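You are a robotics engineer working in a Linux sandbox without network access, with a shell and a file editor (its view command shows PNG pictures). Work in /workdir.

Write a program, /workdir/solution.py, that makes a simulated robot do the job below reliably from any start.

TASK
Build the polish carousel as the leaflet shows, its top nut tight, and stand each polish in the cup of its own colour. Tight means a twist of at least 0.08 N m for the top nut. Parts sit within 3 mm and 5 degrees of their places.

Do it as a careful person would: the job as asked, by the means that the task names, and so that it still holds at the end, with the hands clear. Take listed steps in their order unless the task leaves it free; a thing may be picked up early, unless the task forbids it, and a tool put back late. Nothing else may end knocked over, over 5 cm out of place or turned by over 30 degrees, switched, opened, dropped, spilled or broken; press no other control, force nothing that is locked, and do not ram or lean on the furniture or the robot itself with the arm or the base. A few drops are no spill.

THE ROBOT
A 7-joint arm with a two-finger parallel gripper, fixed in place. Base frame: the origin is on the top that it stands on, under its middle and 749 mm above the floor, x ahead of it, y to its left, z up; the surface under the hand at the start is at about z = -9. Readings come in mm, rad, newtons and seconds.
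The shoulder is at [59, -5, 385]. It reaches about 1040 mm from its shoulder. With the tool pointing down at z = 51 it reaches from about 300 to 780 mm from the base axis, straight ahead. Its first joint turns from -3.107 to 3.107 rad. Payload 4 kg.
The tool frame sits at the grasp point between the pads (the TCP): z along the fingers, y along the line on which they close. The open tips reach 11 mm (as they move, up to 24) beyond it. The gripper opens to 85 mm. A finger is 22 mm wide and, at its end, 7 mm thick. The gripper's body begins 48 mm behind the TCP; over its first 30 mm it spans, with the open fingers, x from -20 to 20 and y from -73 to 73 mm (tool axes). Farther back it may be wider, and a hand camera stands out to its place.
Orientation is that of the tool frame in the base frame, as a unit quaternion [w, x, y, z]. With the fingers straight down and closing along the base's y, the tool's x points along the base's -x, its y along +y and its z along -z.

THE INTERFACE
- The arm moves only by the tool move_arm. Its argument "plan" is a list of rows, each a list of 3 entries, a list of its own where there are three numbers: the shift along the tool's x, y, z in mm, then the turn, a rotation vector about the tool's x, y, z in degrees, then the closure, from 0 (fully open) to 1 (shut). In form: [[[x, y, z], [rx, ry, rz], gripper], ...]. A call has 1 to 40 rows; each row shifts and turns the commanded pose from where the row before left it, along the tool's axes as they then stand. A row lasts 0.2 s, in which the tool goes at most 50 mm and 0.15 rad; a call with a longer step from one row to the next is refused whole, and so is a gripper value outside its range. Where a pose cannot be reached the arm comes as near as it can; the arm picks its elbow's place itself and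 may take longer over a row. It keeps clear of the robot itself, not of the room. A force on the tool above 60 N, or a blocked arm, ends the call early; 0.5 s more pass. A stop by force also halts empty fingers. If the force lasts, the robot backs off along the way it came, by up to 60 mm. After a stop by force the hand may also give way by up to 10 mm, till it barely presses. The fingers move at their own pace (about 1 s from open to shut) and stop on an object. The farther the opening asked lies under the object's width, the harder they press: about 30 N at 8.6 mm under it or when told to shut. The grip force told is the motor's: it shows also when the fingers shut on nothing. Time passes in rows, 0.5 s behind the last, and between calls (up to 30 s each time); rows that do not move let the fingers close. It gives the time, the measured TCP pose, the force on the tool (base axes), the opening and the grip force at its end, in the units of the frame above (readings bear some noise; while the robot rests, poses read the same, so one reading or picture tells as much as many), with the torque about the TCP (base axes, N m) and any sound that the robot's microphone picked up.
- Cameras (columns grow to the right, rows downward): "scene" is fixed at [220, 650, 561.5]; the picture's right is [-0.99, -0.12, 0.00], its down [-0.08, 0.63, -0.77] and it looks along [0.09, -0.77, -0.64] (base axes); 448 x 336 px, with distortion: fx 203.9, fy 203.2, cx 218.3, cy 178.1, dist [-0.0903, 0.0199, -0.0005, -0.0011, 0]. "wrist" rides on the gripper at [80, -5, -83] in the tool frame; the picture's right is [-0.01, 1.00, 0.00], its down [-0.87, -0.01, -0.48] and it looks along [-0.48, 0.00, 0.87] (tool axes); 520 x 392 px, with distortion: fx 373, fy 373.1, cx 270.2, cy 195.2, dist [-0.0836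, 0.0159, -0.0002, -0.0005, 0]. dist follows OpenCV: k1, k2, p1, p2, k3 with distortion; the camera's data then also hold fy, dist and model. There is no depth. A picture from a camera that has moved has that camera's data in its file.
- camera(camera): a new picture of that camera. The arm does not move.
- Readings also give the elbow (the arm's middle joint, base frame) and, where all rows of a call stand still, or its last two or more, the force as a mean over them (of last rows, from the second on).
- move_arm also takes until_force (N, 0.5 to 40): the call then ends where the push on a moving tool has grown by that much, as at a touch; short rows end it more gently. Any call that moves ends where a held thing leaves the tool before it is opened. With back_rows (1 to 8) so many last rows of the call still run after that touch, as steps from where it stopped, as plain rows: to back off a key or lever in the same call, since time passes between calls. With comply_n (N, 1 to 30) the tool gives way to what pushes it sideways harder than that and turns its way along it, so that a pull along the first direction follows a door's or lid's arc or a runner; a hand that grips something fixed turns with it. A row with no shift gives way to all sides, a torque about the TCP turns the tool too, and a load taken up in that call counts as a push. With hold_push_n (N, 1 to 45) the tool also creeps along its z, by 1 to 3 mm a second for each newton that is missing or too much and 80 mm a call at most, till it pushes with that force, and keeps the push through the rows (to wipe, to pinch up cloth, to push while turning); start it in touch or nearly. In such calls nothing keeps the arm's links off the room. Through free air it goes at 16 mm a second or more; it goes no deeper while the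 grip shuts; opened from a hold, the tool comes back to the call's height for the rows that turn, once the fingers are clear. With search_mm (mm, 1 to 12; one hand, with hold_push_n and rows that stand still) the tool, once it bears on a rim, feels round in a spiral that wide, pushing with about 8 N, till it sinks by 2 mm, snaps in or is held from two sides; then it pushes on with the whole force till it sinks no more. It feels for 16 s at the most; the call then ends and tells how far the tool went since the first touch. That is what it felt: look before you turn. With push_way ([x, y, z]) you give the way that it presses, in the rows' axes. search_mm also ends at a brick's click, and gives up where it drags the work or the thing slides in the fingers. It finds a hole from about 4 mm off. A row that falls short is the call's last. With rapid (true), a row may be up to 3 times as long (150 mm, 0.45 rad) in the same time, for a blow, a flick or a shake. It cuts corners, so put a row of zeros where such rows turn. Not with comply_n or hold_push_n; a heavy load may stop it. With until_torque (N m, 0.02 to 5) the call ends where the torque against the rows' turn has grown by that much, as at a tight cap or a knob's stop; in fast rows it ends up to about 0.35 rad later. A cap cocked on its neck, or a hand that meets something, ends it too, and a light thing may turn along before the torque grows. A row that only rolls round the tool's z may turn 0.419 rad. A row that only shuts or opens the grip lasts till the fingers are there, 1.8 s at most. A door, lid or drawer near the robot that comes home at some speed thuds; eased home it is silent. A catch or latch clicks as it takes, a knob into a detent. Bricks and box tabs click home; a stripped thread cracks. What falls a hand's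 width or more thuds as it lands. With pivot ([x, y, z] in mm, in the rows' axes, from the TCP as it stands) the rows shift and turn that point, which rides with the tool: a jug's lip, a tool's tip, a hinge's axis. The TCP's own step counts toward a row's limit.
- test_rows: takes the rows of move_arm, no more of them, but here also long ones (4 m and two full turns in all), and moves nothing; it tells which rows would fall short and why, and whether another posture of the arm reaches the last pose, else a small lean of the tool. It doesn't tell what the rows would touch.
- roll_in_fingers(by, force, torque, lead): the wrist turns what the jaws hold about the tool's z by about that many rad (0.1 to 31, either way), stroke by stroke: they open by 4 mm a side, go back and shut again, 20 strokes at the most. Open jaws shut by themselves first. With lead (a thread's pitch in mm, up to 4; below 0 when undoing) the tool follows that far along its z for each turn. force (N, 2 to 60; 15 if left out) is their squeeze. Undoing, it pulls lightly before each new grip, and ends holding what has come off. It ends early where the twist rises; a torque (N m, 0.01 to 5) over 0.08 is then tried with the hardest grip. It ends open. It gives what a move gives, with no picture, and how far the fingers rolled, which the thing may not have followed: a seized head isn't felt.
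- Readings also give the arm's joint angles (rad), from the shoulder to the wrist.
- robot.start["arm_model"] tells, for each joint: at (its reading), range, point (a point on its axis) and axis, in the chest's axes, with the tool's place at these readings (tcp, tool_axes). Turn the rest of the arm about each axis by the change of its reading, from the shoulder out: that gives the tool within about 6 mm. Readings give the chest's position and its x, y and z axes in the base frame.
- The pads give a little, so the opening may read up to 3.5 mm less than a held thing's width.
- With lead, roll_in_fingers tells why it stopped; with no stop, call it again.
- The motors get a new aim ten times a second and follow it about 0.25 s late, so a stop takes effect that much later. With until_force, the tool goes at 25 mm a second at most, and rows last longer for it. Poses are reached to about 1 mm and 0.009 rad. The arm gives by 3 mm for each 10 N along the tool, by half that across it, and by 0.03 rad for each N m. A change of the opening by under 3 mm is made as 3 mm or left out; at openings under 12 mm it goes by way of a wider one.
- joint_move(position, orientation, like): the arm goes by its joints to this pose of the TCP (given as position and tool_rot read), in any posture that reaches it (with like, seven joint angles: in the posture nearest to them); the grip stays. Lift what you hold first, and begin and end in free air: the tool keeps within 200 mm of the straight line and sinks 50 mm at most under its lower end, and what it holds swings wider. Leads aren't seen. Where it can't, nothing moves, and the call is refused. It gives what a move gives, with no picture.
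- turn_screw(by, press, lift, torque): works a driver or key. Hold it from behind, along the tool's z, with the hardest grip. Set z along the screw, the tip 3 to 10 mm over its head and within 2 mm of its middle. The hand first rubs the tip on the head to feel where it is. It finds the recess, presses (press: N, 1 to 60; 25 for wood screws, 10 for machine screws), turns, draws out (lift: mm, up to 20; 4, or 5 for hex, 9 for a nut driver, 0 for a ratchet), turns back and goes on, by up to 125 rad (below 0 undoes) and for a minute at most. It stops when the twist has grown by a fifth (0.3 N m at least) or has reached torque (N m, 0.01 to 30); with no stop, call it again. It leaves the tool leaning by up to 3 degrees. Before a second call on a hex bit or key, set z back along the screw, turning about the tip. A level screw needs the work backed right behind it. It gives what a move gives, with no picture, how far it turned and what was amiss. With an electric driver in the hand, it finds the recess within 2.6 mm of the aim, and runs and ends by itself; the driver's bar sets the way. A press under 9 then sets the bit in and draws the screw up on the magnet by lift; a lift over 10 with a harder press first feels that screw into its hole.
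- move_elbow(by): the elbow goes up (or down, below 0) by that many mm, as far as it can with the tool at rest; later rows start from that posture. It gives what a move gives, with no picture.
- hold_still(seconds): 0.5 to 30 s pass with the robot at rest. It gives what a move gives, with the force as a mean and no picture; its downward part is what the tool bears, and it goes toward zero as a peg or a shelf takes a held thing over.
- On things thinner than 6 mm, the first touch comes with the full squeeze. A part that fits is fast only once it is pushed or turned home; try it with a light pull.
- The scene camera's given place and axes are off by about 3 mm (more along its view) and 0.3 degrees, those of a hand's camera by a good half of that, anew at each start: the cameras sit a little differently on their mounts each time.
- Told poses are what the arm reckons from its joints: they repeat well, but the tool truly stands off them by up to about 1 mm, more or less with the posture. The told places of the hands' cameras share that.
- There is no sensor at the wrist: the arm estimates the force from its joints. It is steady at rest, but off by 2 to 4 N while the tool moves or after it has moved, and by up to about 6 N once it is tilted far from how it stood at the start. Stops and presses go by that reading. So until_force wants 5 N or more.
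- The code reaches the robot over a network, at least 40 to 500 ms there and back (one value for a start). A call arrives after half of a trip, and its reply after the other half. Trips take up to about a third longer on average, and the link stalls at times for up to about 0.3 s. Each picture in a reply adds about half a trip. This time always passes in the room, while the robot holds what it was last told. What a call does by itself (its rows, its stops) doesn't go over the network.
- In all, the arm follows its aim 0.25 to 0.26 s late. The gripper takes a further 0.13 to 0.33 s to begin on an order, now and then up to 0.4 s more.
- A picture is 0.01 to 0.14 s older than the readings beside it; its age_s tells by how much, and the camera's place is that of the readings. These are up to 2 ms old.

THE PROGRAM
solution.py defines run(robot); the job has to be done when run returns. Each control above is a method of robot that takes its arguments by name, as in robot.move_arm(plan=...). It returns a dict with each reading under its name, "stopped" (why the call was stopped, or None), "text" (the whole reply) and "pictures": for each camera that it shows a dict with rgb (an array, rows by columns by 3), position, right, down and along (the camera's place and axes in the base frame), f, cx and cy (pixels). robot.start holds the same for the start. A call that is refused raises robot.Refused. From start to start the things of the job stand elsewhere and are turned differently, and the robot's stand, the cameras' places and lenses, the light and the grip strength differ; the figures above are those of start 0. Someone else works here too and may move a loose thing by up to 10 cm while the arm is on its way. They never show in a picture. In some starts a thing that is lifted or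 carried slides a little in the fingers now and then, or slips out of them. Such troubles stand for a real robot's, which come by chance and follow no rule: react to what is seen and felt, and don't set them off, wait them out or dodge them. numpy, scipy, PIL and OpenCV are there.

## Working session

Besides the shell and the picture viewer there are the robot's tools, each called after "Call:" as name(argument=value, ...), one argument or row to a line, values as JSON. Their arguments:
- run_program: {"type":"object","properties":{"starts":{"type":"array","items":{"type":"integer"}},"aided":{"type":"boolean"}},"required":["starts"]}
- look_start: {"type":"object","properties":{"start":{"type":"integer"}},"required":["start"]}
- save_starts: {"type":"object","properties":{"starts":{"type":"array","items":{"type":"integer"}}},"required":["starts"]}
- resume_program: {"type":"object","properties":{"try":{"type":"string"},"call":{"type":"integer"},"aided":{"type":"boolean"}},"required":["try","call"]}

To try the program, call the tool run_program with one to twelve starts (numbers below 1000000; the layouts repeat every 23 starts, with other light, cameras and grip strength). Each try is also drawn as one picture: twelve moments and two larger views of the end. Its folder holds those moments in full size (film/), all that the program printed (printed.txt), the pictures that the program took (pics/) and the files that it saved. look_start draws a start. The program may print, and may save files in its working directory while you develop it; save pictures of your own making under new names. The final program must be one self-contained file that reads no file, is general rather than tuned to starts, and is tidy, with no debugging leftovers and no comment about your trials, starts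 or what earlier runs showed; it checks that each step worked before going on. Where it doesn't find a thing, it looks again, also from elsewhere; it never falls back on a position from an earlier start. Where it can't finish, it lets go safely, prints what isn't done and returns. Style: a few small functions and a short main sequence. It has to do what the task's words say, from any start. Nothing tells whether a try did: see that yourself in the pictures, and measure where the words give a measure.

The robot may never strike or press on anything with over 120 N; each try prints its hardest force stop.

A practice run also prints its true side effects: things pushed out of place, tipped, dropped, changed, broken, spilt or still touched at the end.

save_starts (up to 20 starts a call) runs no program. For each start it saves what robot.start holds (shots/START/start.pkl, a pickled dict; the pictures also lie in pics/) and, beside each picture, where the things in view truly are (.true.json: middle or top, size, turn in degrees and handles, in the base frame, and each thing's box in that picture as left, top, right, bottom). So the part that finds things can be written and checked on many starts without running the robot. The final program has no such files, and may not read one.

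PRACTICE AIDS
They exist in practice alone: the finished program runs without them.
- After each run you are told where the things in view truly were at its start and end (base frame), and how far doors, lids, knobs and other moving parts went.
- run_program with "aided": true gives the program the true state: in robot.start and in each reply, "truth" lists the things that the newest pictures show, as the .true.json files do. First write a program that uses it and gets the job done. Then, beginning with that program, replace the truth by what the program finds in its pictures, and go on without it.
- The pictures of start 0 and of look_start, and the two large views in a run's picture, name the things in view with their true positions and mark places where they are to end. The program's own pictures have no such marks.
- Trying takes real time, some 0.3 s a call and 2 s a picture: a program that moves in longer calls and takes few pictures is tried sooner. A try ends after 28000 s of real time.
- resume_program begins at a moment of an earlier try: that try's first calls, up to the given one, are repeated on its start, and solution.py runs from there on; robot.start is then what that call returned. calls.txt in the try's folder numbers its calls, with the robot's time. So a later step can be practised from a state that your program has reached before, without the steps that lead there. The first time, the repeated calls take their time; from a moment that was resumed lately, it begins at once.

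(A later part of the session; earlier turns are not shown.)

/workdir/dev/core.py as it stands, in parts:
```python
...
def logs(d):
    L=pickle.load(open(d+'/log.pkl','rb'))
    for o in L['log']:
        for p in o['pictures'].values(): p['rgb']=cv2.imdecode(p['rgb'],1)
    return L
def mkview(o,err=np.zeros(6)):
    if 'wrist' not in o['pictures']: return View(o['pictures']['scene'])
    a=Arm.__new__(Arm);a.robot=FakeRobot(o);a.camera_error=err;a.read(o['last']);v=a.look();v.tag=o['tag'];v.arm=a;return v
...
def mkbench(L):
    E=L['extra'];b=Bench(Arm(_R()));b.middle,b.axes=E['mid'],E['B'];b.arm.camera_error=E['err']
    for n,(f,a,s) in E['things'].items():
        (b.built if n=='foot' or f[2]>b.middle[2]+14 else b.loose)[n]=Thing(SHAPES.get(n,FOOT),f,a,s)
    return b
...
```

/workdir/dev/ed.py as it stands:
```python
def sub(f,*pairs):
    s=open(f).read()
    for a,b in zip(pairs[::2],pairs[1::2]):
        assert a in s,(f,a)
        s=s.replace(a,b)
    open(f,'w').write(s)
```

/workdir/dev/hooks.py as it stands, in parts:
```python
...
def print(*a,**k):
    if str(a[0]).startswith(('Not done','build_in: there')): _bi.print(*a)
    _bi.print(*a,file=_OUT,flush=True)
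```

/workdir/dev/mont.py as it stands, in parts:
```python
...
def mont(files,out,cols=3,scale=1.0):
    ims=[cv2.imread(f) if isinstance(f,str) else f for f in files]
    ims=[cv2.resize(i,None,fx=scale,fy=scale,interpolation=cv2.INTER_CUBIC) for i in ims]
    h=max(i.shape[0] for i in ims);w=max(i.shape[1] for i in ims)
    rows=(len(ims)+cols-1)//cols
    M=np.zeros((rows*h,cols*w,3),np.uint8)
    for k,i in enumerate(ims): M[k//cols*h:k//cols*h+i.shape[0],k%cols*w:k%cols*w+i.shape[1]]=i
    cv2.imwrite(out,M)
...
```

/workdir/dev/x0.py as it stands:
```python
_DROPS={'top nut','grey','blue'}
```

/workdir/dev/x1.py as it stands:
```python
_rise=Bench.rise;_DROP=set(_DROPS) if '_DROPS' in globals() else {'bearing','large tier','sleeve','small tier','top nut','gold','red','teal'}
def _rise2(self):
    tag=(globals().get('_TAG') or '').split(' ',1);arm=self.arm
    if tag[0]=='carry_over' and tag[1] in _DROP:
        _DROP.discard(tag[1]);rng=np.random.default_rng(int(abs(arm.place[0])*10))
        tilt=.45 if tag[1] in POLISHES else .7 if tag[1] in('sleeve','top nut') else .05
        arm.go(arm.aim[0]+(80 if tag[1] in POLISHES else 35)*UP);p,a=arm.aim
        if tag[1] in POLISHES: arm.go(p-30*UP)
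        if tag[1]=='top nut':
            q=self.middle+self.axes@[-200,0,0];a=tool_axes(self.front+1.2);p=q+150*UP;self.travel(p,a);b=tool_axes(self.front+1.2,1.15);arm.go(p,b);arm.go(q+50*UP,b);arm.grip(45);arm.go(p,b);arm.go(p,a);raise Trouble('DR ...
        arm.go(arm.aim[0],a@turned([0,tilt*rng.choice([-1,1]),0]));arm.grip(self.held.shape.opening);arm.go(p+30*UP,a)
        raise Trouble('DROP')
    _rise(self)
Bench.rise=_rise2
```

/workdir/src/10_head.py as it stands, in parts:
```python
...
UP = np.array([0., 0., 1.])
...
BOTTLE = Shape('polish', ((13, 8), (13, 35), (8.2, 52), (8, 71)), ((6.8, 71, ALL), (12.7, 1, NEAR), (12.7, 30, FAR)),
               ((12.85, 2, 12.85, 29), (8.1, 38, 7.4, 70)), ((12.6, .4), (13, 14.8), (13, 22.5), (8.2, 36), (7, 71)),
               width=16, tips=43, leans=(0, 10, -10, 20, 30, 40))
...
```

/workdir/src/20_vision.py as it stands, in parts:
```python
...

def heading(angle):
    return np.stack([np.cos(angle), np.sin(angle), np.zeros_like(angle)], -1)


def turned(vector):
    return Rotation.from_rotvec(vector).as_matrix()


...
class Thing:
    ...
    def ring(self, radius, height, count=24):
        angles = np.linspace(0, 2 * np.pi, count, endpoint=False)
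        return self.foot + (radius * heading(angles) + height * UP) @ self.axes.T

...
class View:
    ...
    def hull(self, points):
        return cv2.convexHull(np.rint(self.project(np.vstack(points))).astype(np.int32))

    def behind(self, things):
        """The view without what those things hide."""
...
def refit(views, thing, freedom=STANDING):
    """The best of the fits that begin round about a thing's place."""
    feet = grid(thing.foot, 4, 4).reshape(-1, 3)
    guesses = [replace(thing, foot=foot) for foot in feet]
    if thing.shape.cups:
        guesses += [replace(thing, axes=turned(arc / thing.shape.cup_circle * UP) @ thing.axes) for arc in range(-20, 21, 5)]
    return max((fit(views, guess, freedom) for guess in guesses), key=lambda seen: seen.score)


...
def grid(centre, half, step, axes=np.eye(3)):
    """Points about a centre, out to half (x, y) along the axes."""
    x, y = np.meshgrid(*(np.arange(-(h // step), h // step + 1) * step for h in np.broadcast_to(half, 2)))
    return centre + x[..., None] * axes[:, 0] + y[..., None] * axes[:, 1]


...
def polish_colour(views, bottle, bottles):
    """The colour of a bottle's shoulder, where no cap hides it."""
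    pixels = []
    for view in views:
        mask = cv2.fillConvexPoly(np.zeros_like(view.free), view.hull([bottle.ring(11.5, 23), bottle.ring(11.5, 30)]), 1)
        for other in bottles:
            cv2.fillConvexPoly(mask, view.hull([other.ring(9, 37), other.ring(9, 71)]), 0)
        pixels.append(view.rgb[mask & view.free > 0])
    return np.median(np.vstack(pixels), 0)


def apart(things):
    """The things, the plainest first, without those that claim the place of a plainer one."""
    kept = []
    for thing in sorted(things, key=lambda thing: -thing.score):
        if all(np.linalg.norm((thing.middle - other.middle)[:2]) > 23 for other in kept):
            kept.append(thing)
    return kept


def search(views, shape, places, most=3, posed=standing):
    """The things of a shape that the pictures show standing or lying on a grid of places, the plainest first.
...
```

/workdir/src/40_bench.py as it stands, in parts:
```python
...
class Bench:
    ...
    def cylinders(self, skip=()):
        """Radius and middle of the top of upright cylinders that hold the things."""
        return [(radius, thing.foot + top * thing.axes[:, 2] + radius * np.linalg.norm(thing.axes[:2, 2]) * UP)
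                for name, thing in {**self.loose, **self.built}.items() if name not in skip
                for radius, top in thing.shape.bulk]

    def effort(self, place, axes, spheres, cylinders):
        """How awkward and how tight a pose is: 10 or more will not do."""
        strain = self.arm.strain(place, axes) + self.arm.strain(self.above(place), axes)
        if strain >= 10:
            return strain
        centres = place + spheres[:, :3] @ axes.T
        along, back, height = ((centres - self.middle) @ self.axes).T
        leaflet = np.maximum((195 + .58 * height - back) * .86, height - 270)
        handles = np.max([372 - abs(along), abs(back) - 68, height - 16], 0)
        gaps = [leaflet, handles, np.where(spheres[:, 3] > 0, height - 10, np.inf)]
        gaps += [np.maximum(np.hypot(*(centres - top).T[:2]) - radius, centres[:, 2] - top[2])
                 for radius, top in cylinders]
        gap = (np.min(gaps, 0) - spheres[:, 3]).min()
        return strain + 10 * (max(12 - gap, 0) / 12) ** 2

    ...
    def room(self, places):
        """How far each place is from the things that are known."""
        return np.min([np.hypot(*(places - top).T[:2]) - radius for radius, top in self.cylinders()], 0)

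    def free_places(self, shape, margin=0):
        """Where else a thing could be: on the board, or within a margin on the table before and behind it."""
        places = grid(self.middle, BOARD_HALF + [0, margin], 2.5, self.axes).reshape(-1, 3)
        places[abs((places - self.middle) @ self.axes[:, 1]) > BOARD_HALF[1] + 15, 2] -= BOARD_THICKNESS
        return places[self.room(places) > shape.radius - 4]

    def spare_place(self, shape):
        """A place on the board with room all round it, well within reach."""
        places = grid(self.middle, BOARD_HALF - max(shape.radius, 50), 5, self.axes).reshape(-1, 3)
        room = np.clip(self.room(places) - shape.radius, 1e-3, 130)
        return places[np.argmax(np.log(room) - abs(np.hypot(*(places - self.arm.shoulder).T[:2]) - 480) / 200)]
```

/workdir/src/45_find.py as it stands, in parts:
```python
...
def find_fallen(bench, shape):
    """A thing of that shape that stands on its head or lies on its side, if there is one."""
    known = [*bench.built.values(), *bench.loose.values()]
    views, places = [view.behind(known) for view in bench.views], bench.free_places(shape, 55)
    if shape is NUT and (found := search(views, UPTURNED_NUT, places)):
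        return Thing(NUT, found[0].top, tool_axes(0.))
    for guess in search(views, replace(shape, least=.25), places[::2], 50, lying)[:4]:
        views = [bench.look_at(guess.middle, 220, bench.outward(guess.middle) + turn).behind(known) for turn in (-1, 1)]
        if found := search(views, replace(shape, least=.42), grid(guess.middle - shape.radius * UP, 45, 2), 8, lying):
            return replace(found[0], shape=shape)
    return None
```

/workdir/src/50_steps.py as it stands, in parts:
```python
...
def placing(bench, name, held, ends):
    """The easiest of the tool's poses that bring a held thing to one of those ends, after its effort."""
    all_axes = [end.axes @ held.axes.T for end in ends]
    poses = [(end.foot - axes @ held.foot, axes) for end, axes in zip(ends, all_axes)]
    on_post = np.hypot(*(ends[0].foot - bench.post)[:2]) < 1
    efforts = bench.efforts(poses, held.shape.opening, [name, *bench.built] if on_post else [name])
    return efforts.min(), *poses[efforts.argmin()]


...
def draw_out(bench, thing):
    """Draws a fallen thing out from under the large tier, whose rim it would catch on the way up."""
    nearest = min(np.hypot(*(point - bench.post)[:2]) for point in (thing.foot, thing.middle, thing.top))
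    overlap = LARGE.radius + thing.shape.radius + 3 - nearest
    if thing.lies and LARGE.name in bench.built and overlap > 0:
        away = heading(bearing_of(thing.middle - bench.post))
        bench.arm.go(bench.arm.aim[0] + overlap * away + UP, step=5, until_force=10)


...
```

```bash
cd /workdir && cat > tmp/e.py <<'E'
import sys;sys.path.insert(0,'dev')
from ed import sub
sub('src/45_find.py',"""        if found := search(views, replace(shape, least=.42), grid(guess.middle - shape.radius * UP, 45, 2), 8, lying):
""","""        places = bench.roomy(grid(guess.middle - shape.radius * UP, 45, 2), shape)
        if found := search(views, replace(shape, least=.42), places, 8, lying):
""")
sub('src/40_bench.py','''    def free_places(self, shape, margin=0):''','''    def roomy(self, places, shape):
        return places[self.room(places) > shape.radius - 4]

    def free_places(self, shape, margin=0):''',
"        return places[self.room(places) > shape.radius - 4]\n\n    def spare","        return self.roomy(places, shape)\n\n    def spare",
"np.min([np.hypot(*(places - top).T[:2]) - radius for radius, top in self.cylinders()], 0)","np.min([across(places - top) - radius for radius, top in self.cylinders()], 0)",
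"np.hypot(*(centres - top).T[:2])","across(centres - top)",
"np.hypot(*(places - self.arm.shoulder).T[:2])","across(places - self.arm.shoulder)",
"np.linalg.norm(thing.axes[:2, 2])","across(thing.axes[:, 2])",
"""        gaps += [np.maximum(across(centres - top) - radius, centres[:, 2] - top[2])
                 for radius, top in cylinders]""","""        gaps += [np.maximum(across(centres - top) - radius, centres[:, 2] - top[2]) for radius, top in cylinders]""")
sub('src/10_head.py','def heading(angle):','''def across(v):
    """The level part of a distance."""
    return np.hypot(v[..., 0], v[..., 1])


def heading(angle):''')
sub('src/50_steps.py',"np.hypot(*(ends[0].foot - bench.post)[:2])","across(ends[0].foot - bench.post)","np.hypot(*(point - bench.post)[:2])","across(point - bench.post)")
sub('src/20_vision.py',"np.linalg.norm((thing.middle - other.middle)[:2])","across(thing.middle - other.middle)")
E
python tmp/e.py && sh mk.sh dev/x0.py dev/x1.py && grep -n "hypot" src/*.py; awk 'length>120{print FILENAME": "FNR": "length}' src/*.py; python - <<'E'
import sys;sys.path.insert(0,'/workdir/dev')
from core import *
L=logs('runs/030_start107');E=L['extra'];b=mkbench(L);t=b.loose.pop('blue')
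b.views=[mkview(L['log'][i],E['err']).behind(b.built.values()) for i in range(161,168)]
it=iter((168,169));b.look_at=lambda *a:mkview(L['log'][next(it)],E['err'])
t0=time.time();f=find_fallen(b,BOTTLE);print(f.middle,f.score,f.shape is BOTTLE,time.time()-t0,b.spare_place(BOTTLE))
E
```

```text
src/20_vision.py: 206: 125
src/20_vision.py: 257: 121Traceback (most recent call last):
  File "/workdir/tmp/e.py", line 18, in <module>
    sub('src/10_head.py','def heading(angle):','''def across(v):
    ~~~^^^^^^^^^^^^^^^^^^^^^^^^^^^^^^^^^^^^^^^^^^^^^^^^^^^^^^^^^
        """The level part of a distance."""
        ^^^^^^^^^^^^^^^^^^^^^^^^^^^^^^^^^^^
    ...<2 lines>...
    
    
    def heading(angle):''')
    ^^^^^^^^^^^^^^^^^^^^^^^
  File "/workdir/dev/ed.py", line 4, in sub
    assert a in s,(f,a)
           ^^^^^^
AssertionError: ('src/10_head.py', 'def heading(angle):')
Traceback (most recent call last):
  File "<stdin>", line 6, in <module>
  File "/workdir/src/45_find.py", line 102, in find_fallen
    views, places = [view.behind(known) for view in bench.views], bench.free_places(shape, 55)
                                                                  ~~~~~~~~~~~~~~~~~^^^^^^^^^^^
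  File "/workdir/src/40_bench.py", line 133, in free_places
    return self.roomy(places, shape)
           ~~~~~~~~~~^^^^^^^^^^^^^^^
  File "/workdir/src/40_bench.py", line 127, in roomy
    return places[self.room(places) > shape.radius - 4]
                  ~~~~~~~~~^^^^^^^^
  File "/workdir/src/40_bench.py", line 124, in room
    return np.min([across(places - top) - radius for radius, top in self.cylinders()], 0)
                                                                    ~~~~~~~~~~~~~~^^
  File "/workdir/src/40_bench.py", line 42, in cylinders
    return [(radius, thing.foot + top * thing.axes[:, 2] + radius * across(thing.axes[:, 2]) * UP)
                                                                    ^^^^^^
NameError: name 'across' is not defined
```

```bash
cd /workdir && cat > tmp/e.py <<'E'
import sys;sys.path.insert(0,'dev')
from ed import sub
sub('src/20_vision.py','def heading(angle):','''def across(v):
    """The level part of a distance."""
    return np.hypot(v[..., 0], v[..., 1])


def heading(angle):''',
"np.linalg.norm((thing.middle - other.middle)[:2])","across(thing.middle - other.middle)",
"""        guesses += [replace(thing, axes=turned(arc / thing.shape.cup_circle * UP) @ thing.axes) for arc in range(-20, 21, 5)]
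""","""        spins = np.arange(-20, 21, 5) / thing.shape.cup_circle
        guesses += [replace(thing, axes=turned(spin * UP) @ thing.axes) for spin in spins]
""",
"""        mask = cv2.fillConvexPoly(np.zeros_like(view.free), view.hull([bottle.ring(11.5, 23), bottle.ring(11.5, 30)]), 1)
""","""        shoulder = view.hull([bottle.ring(11.5, 23), bottle.ring(11.5, 30)])
        mask = cv2.fillConvexPoly(np.zeros_like(view.free), shoulder, 1)
""")
sub('src/50_steps.py',"np.hypot(*(ends[0].foot - bench.post)[:2])","across(ends[0].foot - bench.post)","np.hypot(*(point - bench.post)[:2])","across(point - bench.post)")
E
python tmp/e.py && sh mk.sh dev/x0.py dev/x1.py && grep -n "hypot" src/*.py; awk 'length>120{print FILENAME": "FNR": "length}' src/*.py; python - <<'E'
import sys;sys.path.insert(0,'/workdir/dev')
from core import *
L=logs('runs/030_start107');E=L['extra'];b=mkbench(L);t=b.loose.pop('blue')
b.views=[mkview(L['log'][i],E['err']).behind(b.built.values()) for i in range(161,168)]
it=iter((168,169));b.look_at=lambda *a:mkview(L['log'][next(it)],E['err'])
t0=time.time();f=find_fallen(b,BOTTLE);print(f.middle,f.score,f.shape is BOTTLE,time.time()-t0,b.spare_place(BOTTLE))
E
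```

```text
src/20_vision.py:9:    return np.hypot(v[..., 0], v[..., 1])
[410.82 431.66  21.76] 0.6060870670403912 True 121.9390161037445 [535.22  69.21   8.76]
```

Call:
run_program(
  starts=[107,119],
  aided=true,
)

```text
start 107: the program ran to its end; ended at 2017 s after 882 calls; force stops 0; side effects: none; picture: runs/031_start107/film.png
truly, at the start (base frame, mm): bronze bearing middle [591.0, -1.0, 13.0], turned -158.0 degrees; spacer sleeve middle [556.0, 70.0, 26.0], turned -137.0 degrees; red display polish middle [380.0, 532.0, 44.0], turned 73.0 degrees; orange display polish middle [533.0, 481.0, 44.0], turned 54.0 degrees; yellow display polish middle [403.0, 649.0, 44.0], turned 155.0 degrees; green display polish middle [375.0, 462.0, 44.0], turned 165.0 degrees; teal display polish middle [505.0, 658.0, 44.0], turned -180.0 degrees; blue display polish middle [454.0, 491.0, 44.0], turned -175.0 degrees; purple display polish middle [375.0, 601.0, 44.0], turned 138.0 degrees; pink display polish middle [467.0, 546.0, 44.0], turned 76.0 degrees; large tier middle [417.0, 47.0, 22.0], turned 120.0 degrees; white display polish middle [508.0, 599.0, 44.0], turned -9.0 degrees; grey display polish middle [312.0, 565.0, 44.0], turned -169.0 degrees; black display polish middle [322.0, 463.0, 44.0], turned -106.0 degrees; brown display polish middle [430.0, 619.0, 44.0], turned 169.0 degrees; gold display polish middle [551.0, 533.0, 44.0], turned -94.0 degrees
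truly, at the end (base frame, mm): red display polish middle [521.0, 319.0, 74.0], turned 17.0 degrees; orange display polish middle [500.0, 263.0, 74.0], turned -31.0 degrees; yellow display polish middle [448.0, 238.0, 74.0], turned -175.0 degrees; green display polish middle [392.0, 258.0, 74.0], turned 155.0 degrees; teal display polish middle [366.0, 312.0, 74.0], turned 133.0 degrees; blue display polish middle [387.0, 366.0, 74.0], turned -43.0 degrees; purple display polish middle [441.0, 393.0, 74.0], turned -9.0 degrees; pink display polish middle [496.0, 372.0, 74.0], turned 67.0 degrees; large tier middle [444.0, 315.0, 47.0], turned 93.0 degrees; white display polish middle [483.0, 318.0, 134.0], turned -33.0 degrees; grey display polish middle [460.0, 277.0, 134.0], turned -108.0 degrees; black display polish middle [414.0, 289.0, 134.0], turned -110.0 degrees; brown display polish middle [409.0, 335.0, 134.0], turned 68.0 degrees; gold display polish middle [452.0, 354.0, 134.0], turned -46.0 degrees; small tier middle [444.0, 315.0, 107.0], turned 95.0 degrees; top nut middle [444.0, 315.0, 132.0], turned -89.0 degrees
#207 carry_over top nut: DROP
#430 carry_over grey: DROP
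#533 carry_over blue: DROP

start 119: the program ran to its end; ended at 2019 s after 915 calls; force stops 0; side effects: none; picture: runs/031_start119/film.png
truly, at the start (base frame, mm): bronze bearing middle [826.0, 9.0, 8.0], turned -48.0 degrees; spacer sleeve middle [772.0, 69.0, 21.0], turned 107.0 degrees; red display polish middle [283.0, 228.0, 39.0], turned -74.0 degrees; orange display polish middle [460.0, 330.0, 39.0], turned 115.0 degrees; yellow display polish middle [427.0, 374.0, 39.0], turned 71.0 degrees; green display polish middle [274.0, 287.0, 39.0], turned -86.0 degrees; teal display polish middle [357.0, 407.0, 39.0], turned 57.0 degrees; blue display polish middle [359.0, 337.0, 39.0], turned -130.0 degrees; purple display polish middle [309.0, 383.0, 39.0], turned 75.0 degrees; pink display polish middle [382.0, 293.0, 39.0], turned -105.0 degrees; large tier middle [691.0, -55.0, 17.0], turned 166.0 degrees; white display polish middle [378.0, 229.0, 39.0], turned 152.0 degrees; grey display polish middle [241.0, 343.0, 39.0], turned -133.0 degrees; black display polish middle [313.0, 433.0, 39.0], turned -80.0 degrees; brown display polish middle [336.0, 266.0, 39.0], turned 34.0 degrees; gold display polish middle [326.0, 199.0, 39.0], turned 21.0 degrees
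truly, at the end (base frame, mm): red display polish middle [565.0, 209.0, 69.0], turned -69.0 degrees; orange display polish middle [594.0, 157.0, 69.0], turned 76.0 degrees; yellow display polish middle [576.0, 101.0, 69.0], turned -18.0 degrees; green display polish middle [523.0, 74.0, 69.0], turned 137.0 degrees; teal display polish middle [467.0, 91.0, 69.0], turned -130.0 degrees; blue display polish middle [441.0, 143.0, 69.0], turned -78.0 degrees; purple display polish middle [458.0, 199.0, 69.0], turned 162.0 degrees; pink display polish middle [510.0, 227.0, 69.0], turned -81.0 degrees; large tier middle [517.0, 150.0, 42.0], turned 140.0 degrees; white display polish middle [538.0, 185.0, 129.0], turned 153.0 degrees; grey display polish middle [555.0, 141.0, 129.0], turned -162.0 degrees; black display polish middle [520.0, 111.0, 129.0], turned 157.0 degrees; brown display polish middle [480.0, 135.0, 129.0], turned 19.0 degrees; gold display polish middle [491.0, 181.0, 129.0], turned -62.0 degrees; small tier middle [517.0, 150.0, 102.0], turned 149.0 degrees; top nut middle [516.0, 150.0, 127.0], turned 83.0 degrees
#204 carry_over top nut: DROP
build_in: there is no room to take it
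#484 carry_over grey: DROP
#587 carry_over blue: DROP
#202 carry_over top nut heard thud
```

```bash
cd /workdir && cat src/*.py > solution.py && python -c "import solution" && grep -n -i -E "truth|DROP|pickle|open\(" solution.py; wc -l solution.py; python -m pyflakes solution.py 2>&1 | head
```

```text
1133 solution.py
python3.13: No module named pyflakes
```

Call:
run_program(
  starts=[120,121,122,123,124,126],
)

```text
start 120: the program ran to its end; ended at 1343 s after 686 calls; force stops 0; side effects: none; picture: runs/032_start120/film.png
truly, at the start (base frame, mm): bronze bearing middle [572.0, -188.0, 8.0], turned 30.0 degrees; spacer sleeve middle [593.0, -123.0, 21.0], turned -74.0 degrees; red display polish middle [670.0, 359.0, 39.0], turned -170.0 degrees; orange display polish middle [694.0, 516.0, 39.0], turned -174.0 degrees; yellow display polish middle [456.0, 389.0, 39.0], turned -105.0 degrees; green display polish middle [562.0, 469.0, 39.0], turned 162.0 degrees; teal display polish middle [583.0, 346.0, 39.0], turned 56.0 degrees; blue display polish middle [604.0, 482.0, 39.0], turned 81.0 degrees; purple display polish middle [538.0, 386.0, 39.0], turned -157.0 degrees; pink display polish middle [618.0, 407.0, 39.0], turned -162.0 degrees; large tier middle [432.0, -63.0, 17.0], turned 103.0 degrees; white display polish middle [540.0, 344.0, 39.0], turned 153.0 degrees; grey display polish middle [492.0, 450.0, 39.0], turned 153.0 degrees; black display polish middle [671.0, 320.0, 39.0], turned 29.0 degrees; brown display polish middle [573.0, 516.0, 39.0], turned -44.0 degrees; gold display polish middle [690.0, 455.0, 39.0], turned 10.0 degrees
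truly, at the end (base frame, mm): red display polish middle [609.0, 174.0, 69.0], turned -70.0 degrees; orange display polish middle [577.0, 123.0, 69.0], turned -91.0 degrees; yellow display polish middle [519.0, 111.0, 69.0], turned 103.0 degrees; green display polish middle [470.0, 142.0, 69.0], turned 104.0 degrees; teal display polish middle [457.0, 201.0, 69.0], turned -169.0 degrees; blue display polish middle [488.0, 250.0, 69.0], turned -14.0 degrees; purple display polish middle [546.0, 262.0, 69.0], turned -117.0 degrees; pink display polish middle [596.0, 231.0, 69.0], turned -162.0 degrees; large tier middle [533.0, 187.0, 42.0], turned 80.0 degrees; white display polish middle [573.0, 181.0, 129.0], turned 123.0 degrees; grey display polish middle [539.0, 147.0, 129.0], turned -152.0 degrees; black display polish middle [497.0, 169.0, 129.0], turned -7.0 degrees; brown display polish middle [504.0, 215.0, 129.0], turned -72.0 degrees; gold display polish middle [551.0, 222.0, 129.0], turned 69.0 degrees; small tier middle [533.0, 187.0, 102.0], turned 82.0 degrees; top nut middle [532.0, 187.0, 127.0], turned 111.0 degrees
build_in: stopped in row 4: the held thing left the tool; the commanded pose is now the measured one
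build_in: it is not where it was
build_in: stopped in row 5: the held thing left the tool; the commanded pose is now the measured one
The carousel is built, tight and filled.

start 121: the program ran to its end; ended at 1046 s after 534 calls; force stops 0; side effects: none; picture: runs/032_start121/film.png
truly, at the start (base frame, mm): bronze bearing middle [841.0, -79.0, 10.0], turned -59.0 degrees; spacer sleeve middle [781.0, -69.0, 23.0], turned -128.0 degrees; red display polish middle [509.0, 273.0, 41.0], turned 157.0 degrees; orange display polish middle [463.0, 238.0, 41.0], turned 80.0 degrees; yellow display polish middle [412.0, 400.0, 41.0], turned 113.0 degrees; green display polish middle [458.0, 294.0, 41.0], turned 84.0 degrees; teal display polish middle [301.0, 164.0, 41.0], turned 16.0 degrees; blue display polish middle [341.0, 338.0, 41.0], turned -14.0 degrees; purple display polish middle [332.0, 252.0, 41.0], turned -90.0 degrees; pink display polish middle [391.0, 141.0, 41.0], turned 179.0 degrees; large tier middle [676.0, -153.0, 19.0], turned 157.0 degrees; white display polish middle [368.0, 282.0, 41.0], turned 83.0 degrees; grey display polish middle [389.0, 195.0, 41.0], turned -129.0 degrees; black display polish middle [346.0, 150.0, 41.0], turned -159.0 degrees; brown display polish middle [294.0, 310.0, 41.0], turned 50.0 degrees; gold display polish middle [421.0, 337.0, 41.0], turned 166.0 degrees
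truly, at the end (base frame, mm): red display polish middle [589.0, 132.0, 71.0], turned 178.0 degrees; orange display polish middle [612.0, 77.0, 71.0], turned 45.0 degrees; yellow display polish middle [591.0, 23.0, 71.0], turned 16.0 degrees; green display polish middle [536.0, 0.0, 71.0], turned -43.0 degrees; teal display polish middle [482.0, 21.0, 71.0], turned -153.0 degrees; blue display polish middle [458.0, 75.0, 71.0], turned -65.0 degrees; purple display polish middle [480.0, 130.0, 71.0], turned 6.0 degrees; pink display polish middle [534.0, 154.0, 71.0], turned -114.0 degrees; large tier middle [535.0, 76.0, 44.0], turned 136.0 degrees; white display polish middle [560.0, 108.0, 131.0], turned 67.0 degrees; grey display polish middle [572.0, 63.0, 131.0], turned -152.0 degrees; black display polish middle [532.0, 37.0, 131.0], turned 101.0 degrees; brown display polish middle [496.0, 67.0, 131.0], turned 24.0 degrees; gold display polish middle [513.0, 110.0, 131.0], turned 85.0 degrees; small tier middle [534.0, 77.0, 104.0], turned 141.0 degrees; top nut middle [535.0, 76.0, 129.0], turned -166.0 degrees
build_in: stopped in row 5: the held thing left the tool; the commanded pose is now the measured one
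The carousel is built, tight and filled.

start 122: the program ran to its end; ended at 1080 s after 489 calls; force stops 0; side effects: none; picture: runs/032_start122/film.png
truly, at the start (base frame, mm): bronze bearing middle [809.0, -108.0, 11.0], turned -69.0 degrees; spacer sleeve middle [763.0, -48.0, 23.0], turned -153.0 degrees; red display polish middle [479.0, 255.0, 42.0], turned 103.0 degrees; orange display polish middle [339.0, 192.0, 42.0], turned -137.0 degrees; yellow display polish middle [430.0, 291.0, 42.0], turned -8.0 degrees; green display polish middle [381.0, 181.0, 42.0], turned -99.0 degrees; teal display polish middle [275.0, 323.0, 42.0], turned -45.0 degrees; blue display polish middle [317.0, 160.0, 42.0], turned 58.0 degrees; purple display polish middle [343.0, 276.0, 42.0], turned -20.0 degrees; pink display polish middle [339.0, 405.0, 42.0], turned -127.0 degrees; large tier middle [648.0, -145.0, 19.0], turned 157.0 degrees; white display polish middle [429.0, 223.0, 42.0], turned -16.0 degrees; grey display polish middle [419.0, 345.0, 42.0], turned -147.0 degrees; black display polish middle [260.0, 165.0, 42.0], turned -112.0 degrees; brown display polish middle [319.0, 337.0, 42.0], turned 30.0 degrees; gold display polish middle [276.0, 257.0, 42.0], turned -103.0 degrees
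truly, at the end (base frame, mm): red display polish middle [561.0, 137.0, 72.0], turned 117.0 degrees; orange display polish middle [583.0, 82.0, 72.0], turned -174.0 degrees; yellow display polish middle [559.0, 28.0, 72.0], turned -96.0 degrees; green display polish middle [504.0, 6.0, 72.0], turned 153.0 degrees; teal display polish middle [450.0, 31.0, 72.0], turned 127.0 degrees; blue display polish middle [429.0, 86.0, 72.0], turned -166.0 degrees; purple display polish middle [453.0, 139.0, 72.0], turned 72.0 degrees; pink display polish middle [508.0, 161.0, 72.0], turned -95.0 degrees; large tier middle [506.0, 84.0, 44.0], turned 134.0 degrees; white display polish middle [532.0, 113.0, 132.0], turned -24.0 degrees; grey display polish middle [541.0, 68.0, 132.0], turned 175.0 degrees; black display polish middle [501.0, 44.0, 132.0], turned 127.0 degrees; brown display polish middle [467.0, 77.0, 132.0], turned 1.0 degrees; gold display polish middle [486.0, 119.0, 132.0], turned 163.0 degrees; small tier middle [505.0, 84.0, 104.0], turned 138.0 degrees; top nut middle [506.0, 84.0, 130.0], turned -161.0 degrees
The carousel is built, tight and filled.

start 123: the program ran to its end; ended at 1365 s after 627 calls; force stops 0; side effects: none; picture: runs/032_start123/film.png
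truly, at the start (base frame, mm): bronze bearing middle [824.0, -165.0, 9.0], turned -52.0 degrees; spacer sleeve middle [778.0, -112.0, 21.0], turned -110.0 degrees; red display polish middle [295.0, 173.0, 40.0], turned -98.0 degrees; orange display polish middle [444.0, 193.0, 40.0], turned 103.0 degrees; yellow display polish middle [468.0, 335.0, 40.0], turned -71.0 degrees; green display polish middle [326.0, 117.0, 40.0], turned 153.0 degrees; teal display polish middle [392.0, 150.0, 40.0], turned 75.0 degrees; blue display polish middle [389.0, 267.0, 40.0], turned 146.0 degrees; purple display polish middle [408.0, 330.0, 40.0], turned -131.0 degrees; pink display polish middle [295.0, 317.0, 40.0], turned 88.0 degrees; large tier middle [637.0, -193.0, 17.0], turned 150.0 degrees; white display polish middle [498.0, 267.0, 40.0], turned -150.0 degrees; grey display polish middle [433.0, 369.0, 40.0], turned -63.0 degrees; black display polish middle [361.0, 220.0, 40.0], turned -40.0 degrees; brown display polish middle [332.0, 248.0, 40.0], turned -132.0 degrees; gold display polish middle [522.0, 230.0, 40.0], turned -60.0 degrees
truly, at the end (base frame, mm): red display polish middle [591.0, 96.0, 70.0], turned -99.0 degrees; orange display polish middle [603.0, 38.0, 70.0], turned 66.0 degrees; yellow display polish middle [570.0, -12.0, 70.0], turned -165.0 degrees; green display polish middle [511.0, -23.0, 70.0], turned 28.0 degrees; teal display polish middle [463.0, 10.0, 70.0], turned -96.0 degrees; blue display polish middle [451.0, 68.0, 70.0], turned 96.0 degrees; purple display polish middle [484.0, 116.0, 70.0], turned -41.0 degrees; pink display polish middle [542.0, 129.0, 70.0], turned 114.0 degrees; large tier middle [527.0, 53.0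, 42.0], turned 124.0 degrees; white display polish middle [556.0, 80.0, 130.0], turned 94.0 degrees; grey display polish middle [561.0, 33.0, 130.0], turned -111.0 degrees; black display polish middle [518.0, 13.0, 130.0], turned -152.0 degrees; brown display polish middle [487.0, 47.0, 130.0], turned -100.0 degrees; gold display polish middle [509.0, 88.0, 130.0], turned -128.0 degrees; small tier middle [527.0, 53.0, 102.0], turned 133.0 degrees; top nut middle [527.0, 53.0, 127.0], turned 100.0 degrees
build_in: stopped in row 4: the held thing left the tool; the commanded pose is now the measured one
The carousel is built, tight and filled.

start 124: the program ran to its end; ended at 1764 s after 813 calls; force stops 0; side effects: none; picture: runs/032_start124/film.png
truly, at the start (base frame, mm): bronze bearing middle [595.0, -162.0, 14.0], turned -73.0 degrees; spacer sleeve middle [569.0, -97.0, 27.0], turned 162.0 degrees; red display polish middle [462.0, 360.0, 45.0], turned -172.0 degrees; orange display polish middle [601.0, 358.0, 45.0], turned -12.0 degrees; yellow display polish middle [525.0, 373.0, 45.0], turned 64.0 degrees; green display polish middle [639.0, 311.0, 45.0], turned -131.0 degrees; teal display polish middle [685.0, 372.0, 45.0], turned 28.0 degrees; blue display polish middle [502.0, 419.0, 45.0], turned -74.0 degrees; purple display polish middle [549.0, 436.0, 45.0], turned 44.0 degrees; pink display polish middle [631.0, 474.0, 45.0], turned -20.0 degrees; large tier middle [433.0, -78.0, 23.0], turned 104.0 degrees; white display polish middle [623.0, 408.0, 45.0], turned 56.0 degrees; grey display polish middle [547.0, 318.0, 45.0], turned -22.0 degrees; black display polish middle [688.0, 473.0, 45.0], turned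 106.0 degrees; brown display polish middle [580.0, 510.0, 45.0], turned 99.0 degrees; gold display polish middle [671.0, 423.0, 45.0], turned -60.0 degrees
truly, at the end (base frame, mm): red display polish middle [608.0, 163.0, 75.0], turned 140.0 degrees; orange display polish middle [578.0, 111.0, 75.0], turned -96.0 degrees; yellow display polish middle [521.0, 96.0, 75.0], turned -83.0 degrees; green display polish middle [471.0, 127.0, 75.0], turned -126.0 degrees; teal display polish middle [456.0, 184.0, 75.0], turned -18.0 degrees; blue display polish middle [486.0, 234.0, 75.0], turned -12.0 degrees; purple display polish middle [543.0, 249.0, 75.0], turned 88.0 degrees; pink display polish middle [594.0, 219.0, 75.0], turned -24.0 degrees; large tier middle [532.0, 173.0, 48.0], turned 82.0 degrees; white display polish middle [572.0, 168.0, 135.0], turned 42.0 degrees; grey display polish middle [540.0, 133.0, 135.0], turned 16.0 degrees; black display polish middle [497.0, 152.0, 135.0], turned 154.0 degrees; brown display polish middle [502.0, 200.0, 135.0], turned 19.0 degrees; gold display polish middle [548.0, 209.0, 135.0], turned 10.0 degrees; small tier middle [532.0, 173.0, 108.0], turned 83.0 degrees; top nut middle [532.0, 173.0, 133.0], turned 100.0 degrees
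build_in: stopped in row 5: the held thing left the tool; the commanded pose is now the measured one
build_in: stopped in row 4: the held thing left the tool; the commanded pose is now the measured one
build_in: stopped in row 4: the held thing left the tool; the commanded pose is now the measured one
The carousel is built, tight and filled.

start 126: the program ran to its end; ended at 1158 s after 525 calls; force stops 0; side effects: none; picture: runs/032_start126/film.png
truly, at the start (base frame, mm): bronze bearing middle [584.0, 28.0, 9.0], turned -126.0 degrees; spacer sleeve middle [610.0, 67.0, 21.0], turned 75.0 degrees; red display polish middle [307.0, 473.0, 40.0], turned -124.0 degrees; orange display polish middle [455.0, 499.0, 40.0], turned -131.0 degrees; yellow display polish middle [380.0, 523.0, 40.0], turned -23.0 degrees; green display polish middle [515.0, 507.0, 40.0], turned 113.0 degrees; teal display polish middle [320.0, 555.0, 40.0], turned -92.0 degrees; blue display polish middle [373.0, 481.0, 40.0], turned -3.0 degrees; purple display polish middle [445.0, 647.0, 40.0], turned -107.0 degrees; pink display polish middle [460.0, 561.0, 40.0], turned 111.0 degrees; large tier middle [433.0, 66.0, 17.0], turned 123.0 degrees; white display polish middle [501.0, 657.0, 40.0], turned 114.0 degrees; grey display polish middle [505.0, 567.0, 40.0], turned 87.0 degrees; black display polish middle [519.0, 611.0, 40.0], turned 1.0 degrees; brown display polish middle [342.0, 642.0, 40.0], turned 71.0 degrees; gold display polish middle [345.0, 596.0, 40.0], turned -9.0 degrees
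truly, at the end (base frame, mm): red display polish middle [518.0, 348.0, 70.0], turned -175.0 degrees; orange display polish middle [506.0, 291.0, 69.0], turned 142.0 degrees; yellow display polish middle [457.0, 259.0, 69.0], turned -163.0 degrees; green display polish middle [399.0, 272.0, 70.0], turned 119.0 degrees; teal display polish middle [463.0, 301.0, 129.0], turned -38.0 degrees; blue display polish middle [379.0, 379.0, 70.0], turned 83.0 degrees; purple display polish middle [429.0, 410.0, 70.0], turned 114.0 degrees; pink display polish middle [487.0, 398.0, 70.0], turned 111.0 degrees; large tier middle [442.0, 335.0, 42.0], turned 100.0 degrees; white display polish middle [482.0, 345.0, 130.0], turned 107.0 degrees; grey display polish middle [406.0, 351.0, 130.0], turned 37.0 degrees; black display polish middle [367.0, 322.0, 70.0], turned -44.0 degrees; brown display polish middle [416.0, 305.0, 130.0], turned 51.0 degrees; gold display polish middle [446.0, 375.0, 130.0], turned 17.0 degrees; small tier middle [442.0, 335.0, 102.0], turned 103.0 degrees; top nut middle [442.0, 335.0, 127.0], turned 127.0 degrees
build_in: it is not where it was
The carousel is built, tight and filled.
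```

```bash
cd /workdir && grep camera runs/032_start126/calls.txt | awk '{printf "%s ",$1}'; echo; cat runs/032_start126/pics/049_wrist.json 2>/dev/null | head -c 900; echo; ls runs/032_start126/pics/*.png | sed 's/.*\///' | head -60 | tr '\n' ' '; cat dev/geo.py | head -30; cat dev/mont.py
```

```text
2 6 15 18 22 26 31 34 37 40 43 46 49 52 55 58 62 65 70 122 125 128 129 133 136 141 147 152 155 160 166 171 174 179 185 190 193 198 225 228 231 232 236 239 244 250 255 258 263 269 274 277 282 288 293 296 301 307 312 317 320 323 326 329 332 335 338 341 344 348 351 356 362 367 370 375 381 386 389 394 400 405 408 413 419 424 427 432 438 443 446 451 457 462 465 470 476 481 484 489 495 500 503 508 514 519 522 525 

000_scene.png 000_wrist.png 002_scene.png 007_wrist.png 019_wrist.png 023_wrist.png 028_wrist.png 033_wrist.png 040_wrist.png 044_wrist.png 048_wrist.png 052_wrist.png 055_wrist.png 059_wrist.png 062_wrist.png 066_wrist.png 069_wrist.png 073_wrist.png 078_wrist.png 082_wrist.png 088_wrist.png 146_wrist.png 149_wrist.png 153_wrist.png 154_wrist.png 158_wrist.png 161_wrist.png 167_wrist.png 174_wrist.png 180_wrist.png 183_wrist.png 188_wrist.png 195_wrist.png 201_wrist.png 204_wrist.png 209_wrist.png 216_wrist.png 221_wrist.png 225_wrist.png 230_wrist.png 262_wrist.png 265_wrist.png 268_wrist.png 269_wrist.png 274_wrist.png 277_wrist.png 282_wrist.png 288_wrist.png 293_wrist.png 297_wrist.png 302_wrist.png 308_wrist.png 313_wrist.png 316_wrist.png 322_wrist.png 328_wrist.png 333_wrist.png 336_wrist.png 341_wrist.png 348_wrist.png import numpy as np, cv2, json, pickle
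def load(path):
    c=json.load(open(path.replace('.png','.json')))
    c={k:(np.array(v,float) if isinstance(v,list) else v) for k,v in c.items()}
    c['rgb']=cv2.imread(path)[:,:,::-1].copy(); return c
def project(c,P):
    d=np.asarray(P,float)-c['position']
    z=d@c['along']; x=d@c['right']/z; y=d@c['down']/z
    k1,k2,p1,p2,k3=c['dist']; r=x*x+y*y; s=1+r*(k1+r*(k2+r*k3))
    u=x*s+2*p1*x*y+p2*(r+2*x*x); v=y*s+p1*(r+2*y*y)+2*p2*x*y
    o=np.stack([c['cx']+c['f']*u,c['cy']+c['fy']*v],-1)
    o[(z<1)|(r>3.5)]=-1e4
    return o
def ray(c,uv):
    K=np.array([[c['f'],0,c['cx']],[0,c['fy'],c['cy']],[0,0,1]])
    n=cv2.undistortPoints(np.array(uv,float).reshape(-1,1,2),K,np.array(c['dist'])).reshape(-1,2)
    return n[:,:1]*c['right']+n[:,1:]*c['down']+c['along']
def onplane(c,uv,z):
    d=ray(c,uv); return c['position']+d*((z-c['position'][2])/d[:,2:])
def ortho(c,x0,x1,y0,y1,z,res):
    X,Y=np.meshgrid(np.arange(x0,x1,res),np.arange(y1,y0,-res))
    uv=project(c,np.stack([X,Y,X*0+z],-1)).astype(np.float32)
    return cv2.remap(c['rgb'],uv[...,0],uv[...,1],cv2.INTER_CUBIC)
def tri(cs,uvs):
    A=np.zeros((3,3));b=np.zeros(3)
    for c,uv in zip(cs,uvs):
        d=ray(c,uv)[0];d/=np.linalg.norm(d);M=np.eye(3)-np.outer(d,d);A+=M;b+=M@c['position']
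    return np.linalg.solve(A,b)
import sys,cv2,numpy as np
def mont(files,out,cols=3,scale=1.0):
    ims=[cv2.imread(f) if isinstance(f,str) else f for f in files]
    ims=[cv2.resize(i,None,fx=scale,fy=scale,interpolation=cv2.INTER_CUBIC) for i in ims]
    h=max(i.shape[0] for i in ims);w=max(i.shape[1] for i in ims)
    rows=(len(ims)+cols-1)//cols
    M=np.zeros((rows*h,cols*w,3),np.uint8)
    for k,i in enumerate(ims): M[k//cols*h:k//cols*h+i.shape[0],k%cols*w:k%cols*w+i.shape[1]]=i
    cv2.imwrite(out,M)
if __name__=='__main__':
    mont(sys.argv[4:],sys.argv[1],int(sys.argv[2]),float(sys.argv[3]))
```

```bash
cd /workdir && python - <<'E'
import sys;sys.path.insert(0,'/workdir/dev')
from core import *
F=sorted(glob.glob('runs/032_start126/pics/*.png'))[2:]
C=[int(l.split()[0]) for l in open('runs/032_start126/calls.txt') if 'camera' in l];print(len(F),len(C));P=dict(zip(C,F))
mont([P[c] for c in (52,55,58,338,341,344)],'tmp/a.png',3,1.2);print([P[c] for c in (52,55,58,338,341,344)])
E
```

```text
108 108
['runs/032_start126/pics/066_wrist.png', 'runs/032_start126/pics/069_wrist.png', 'runs/032_start126/pics/073_wrist.png', 'runs/032_start126/pics/380_wrist.png', 'runs/032_start126/pics/383_wrist.png', 'runs/032_start126/pics/386_wrist.png']
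```

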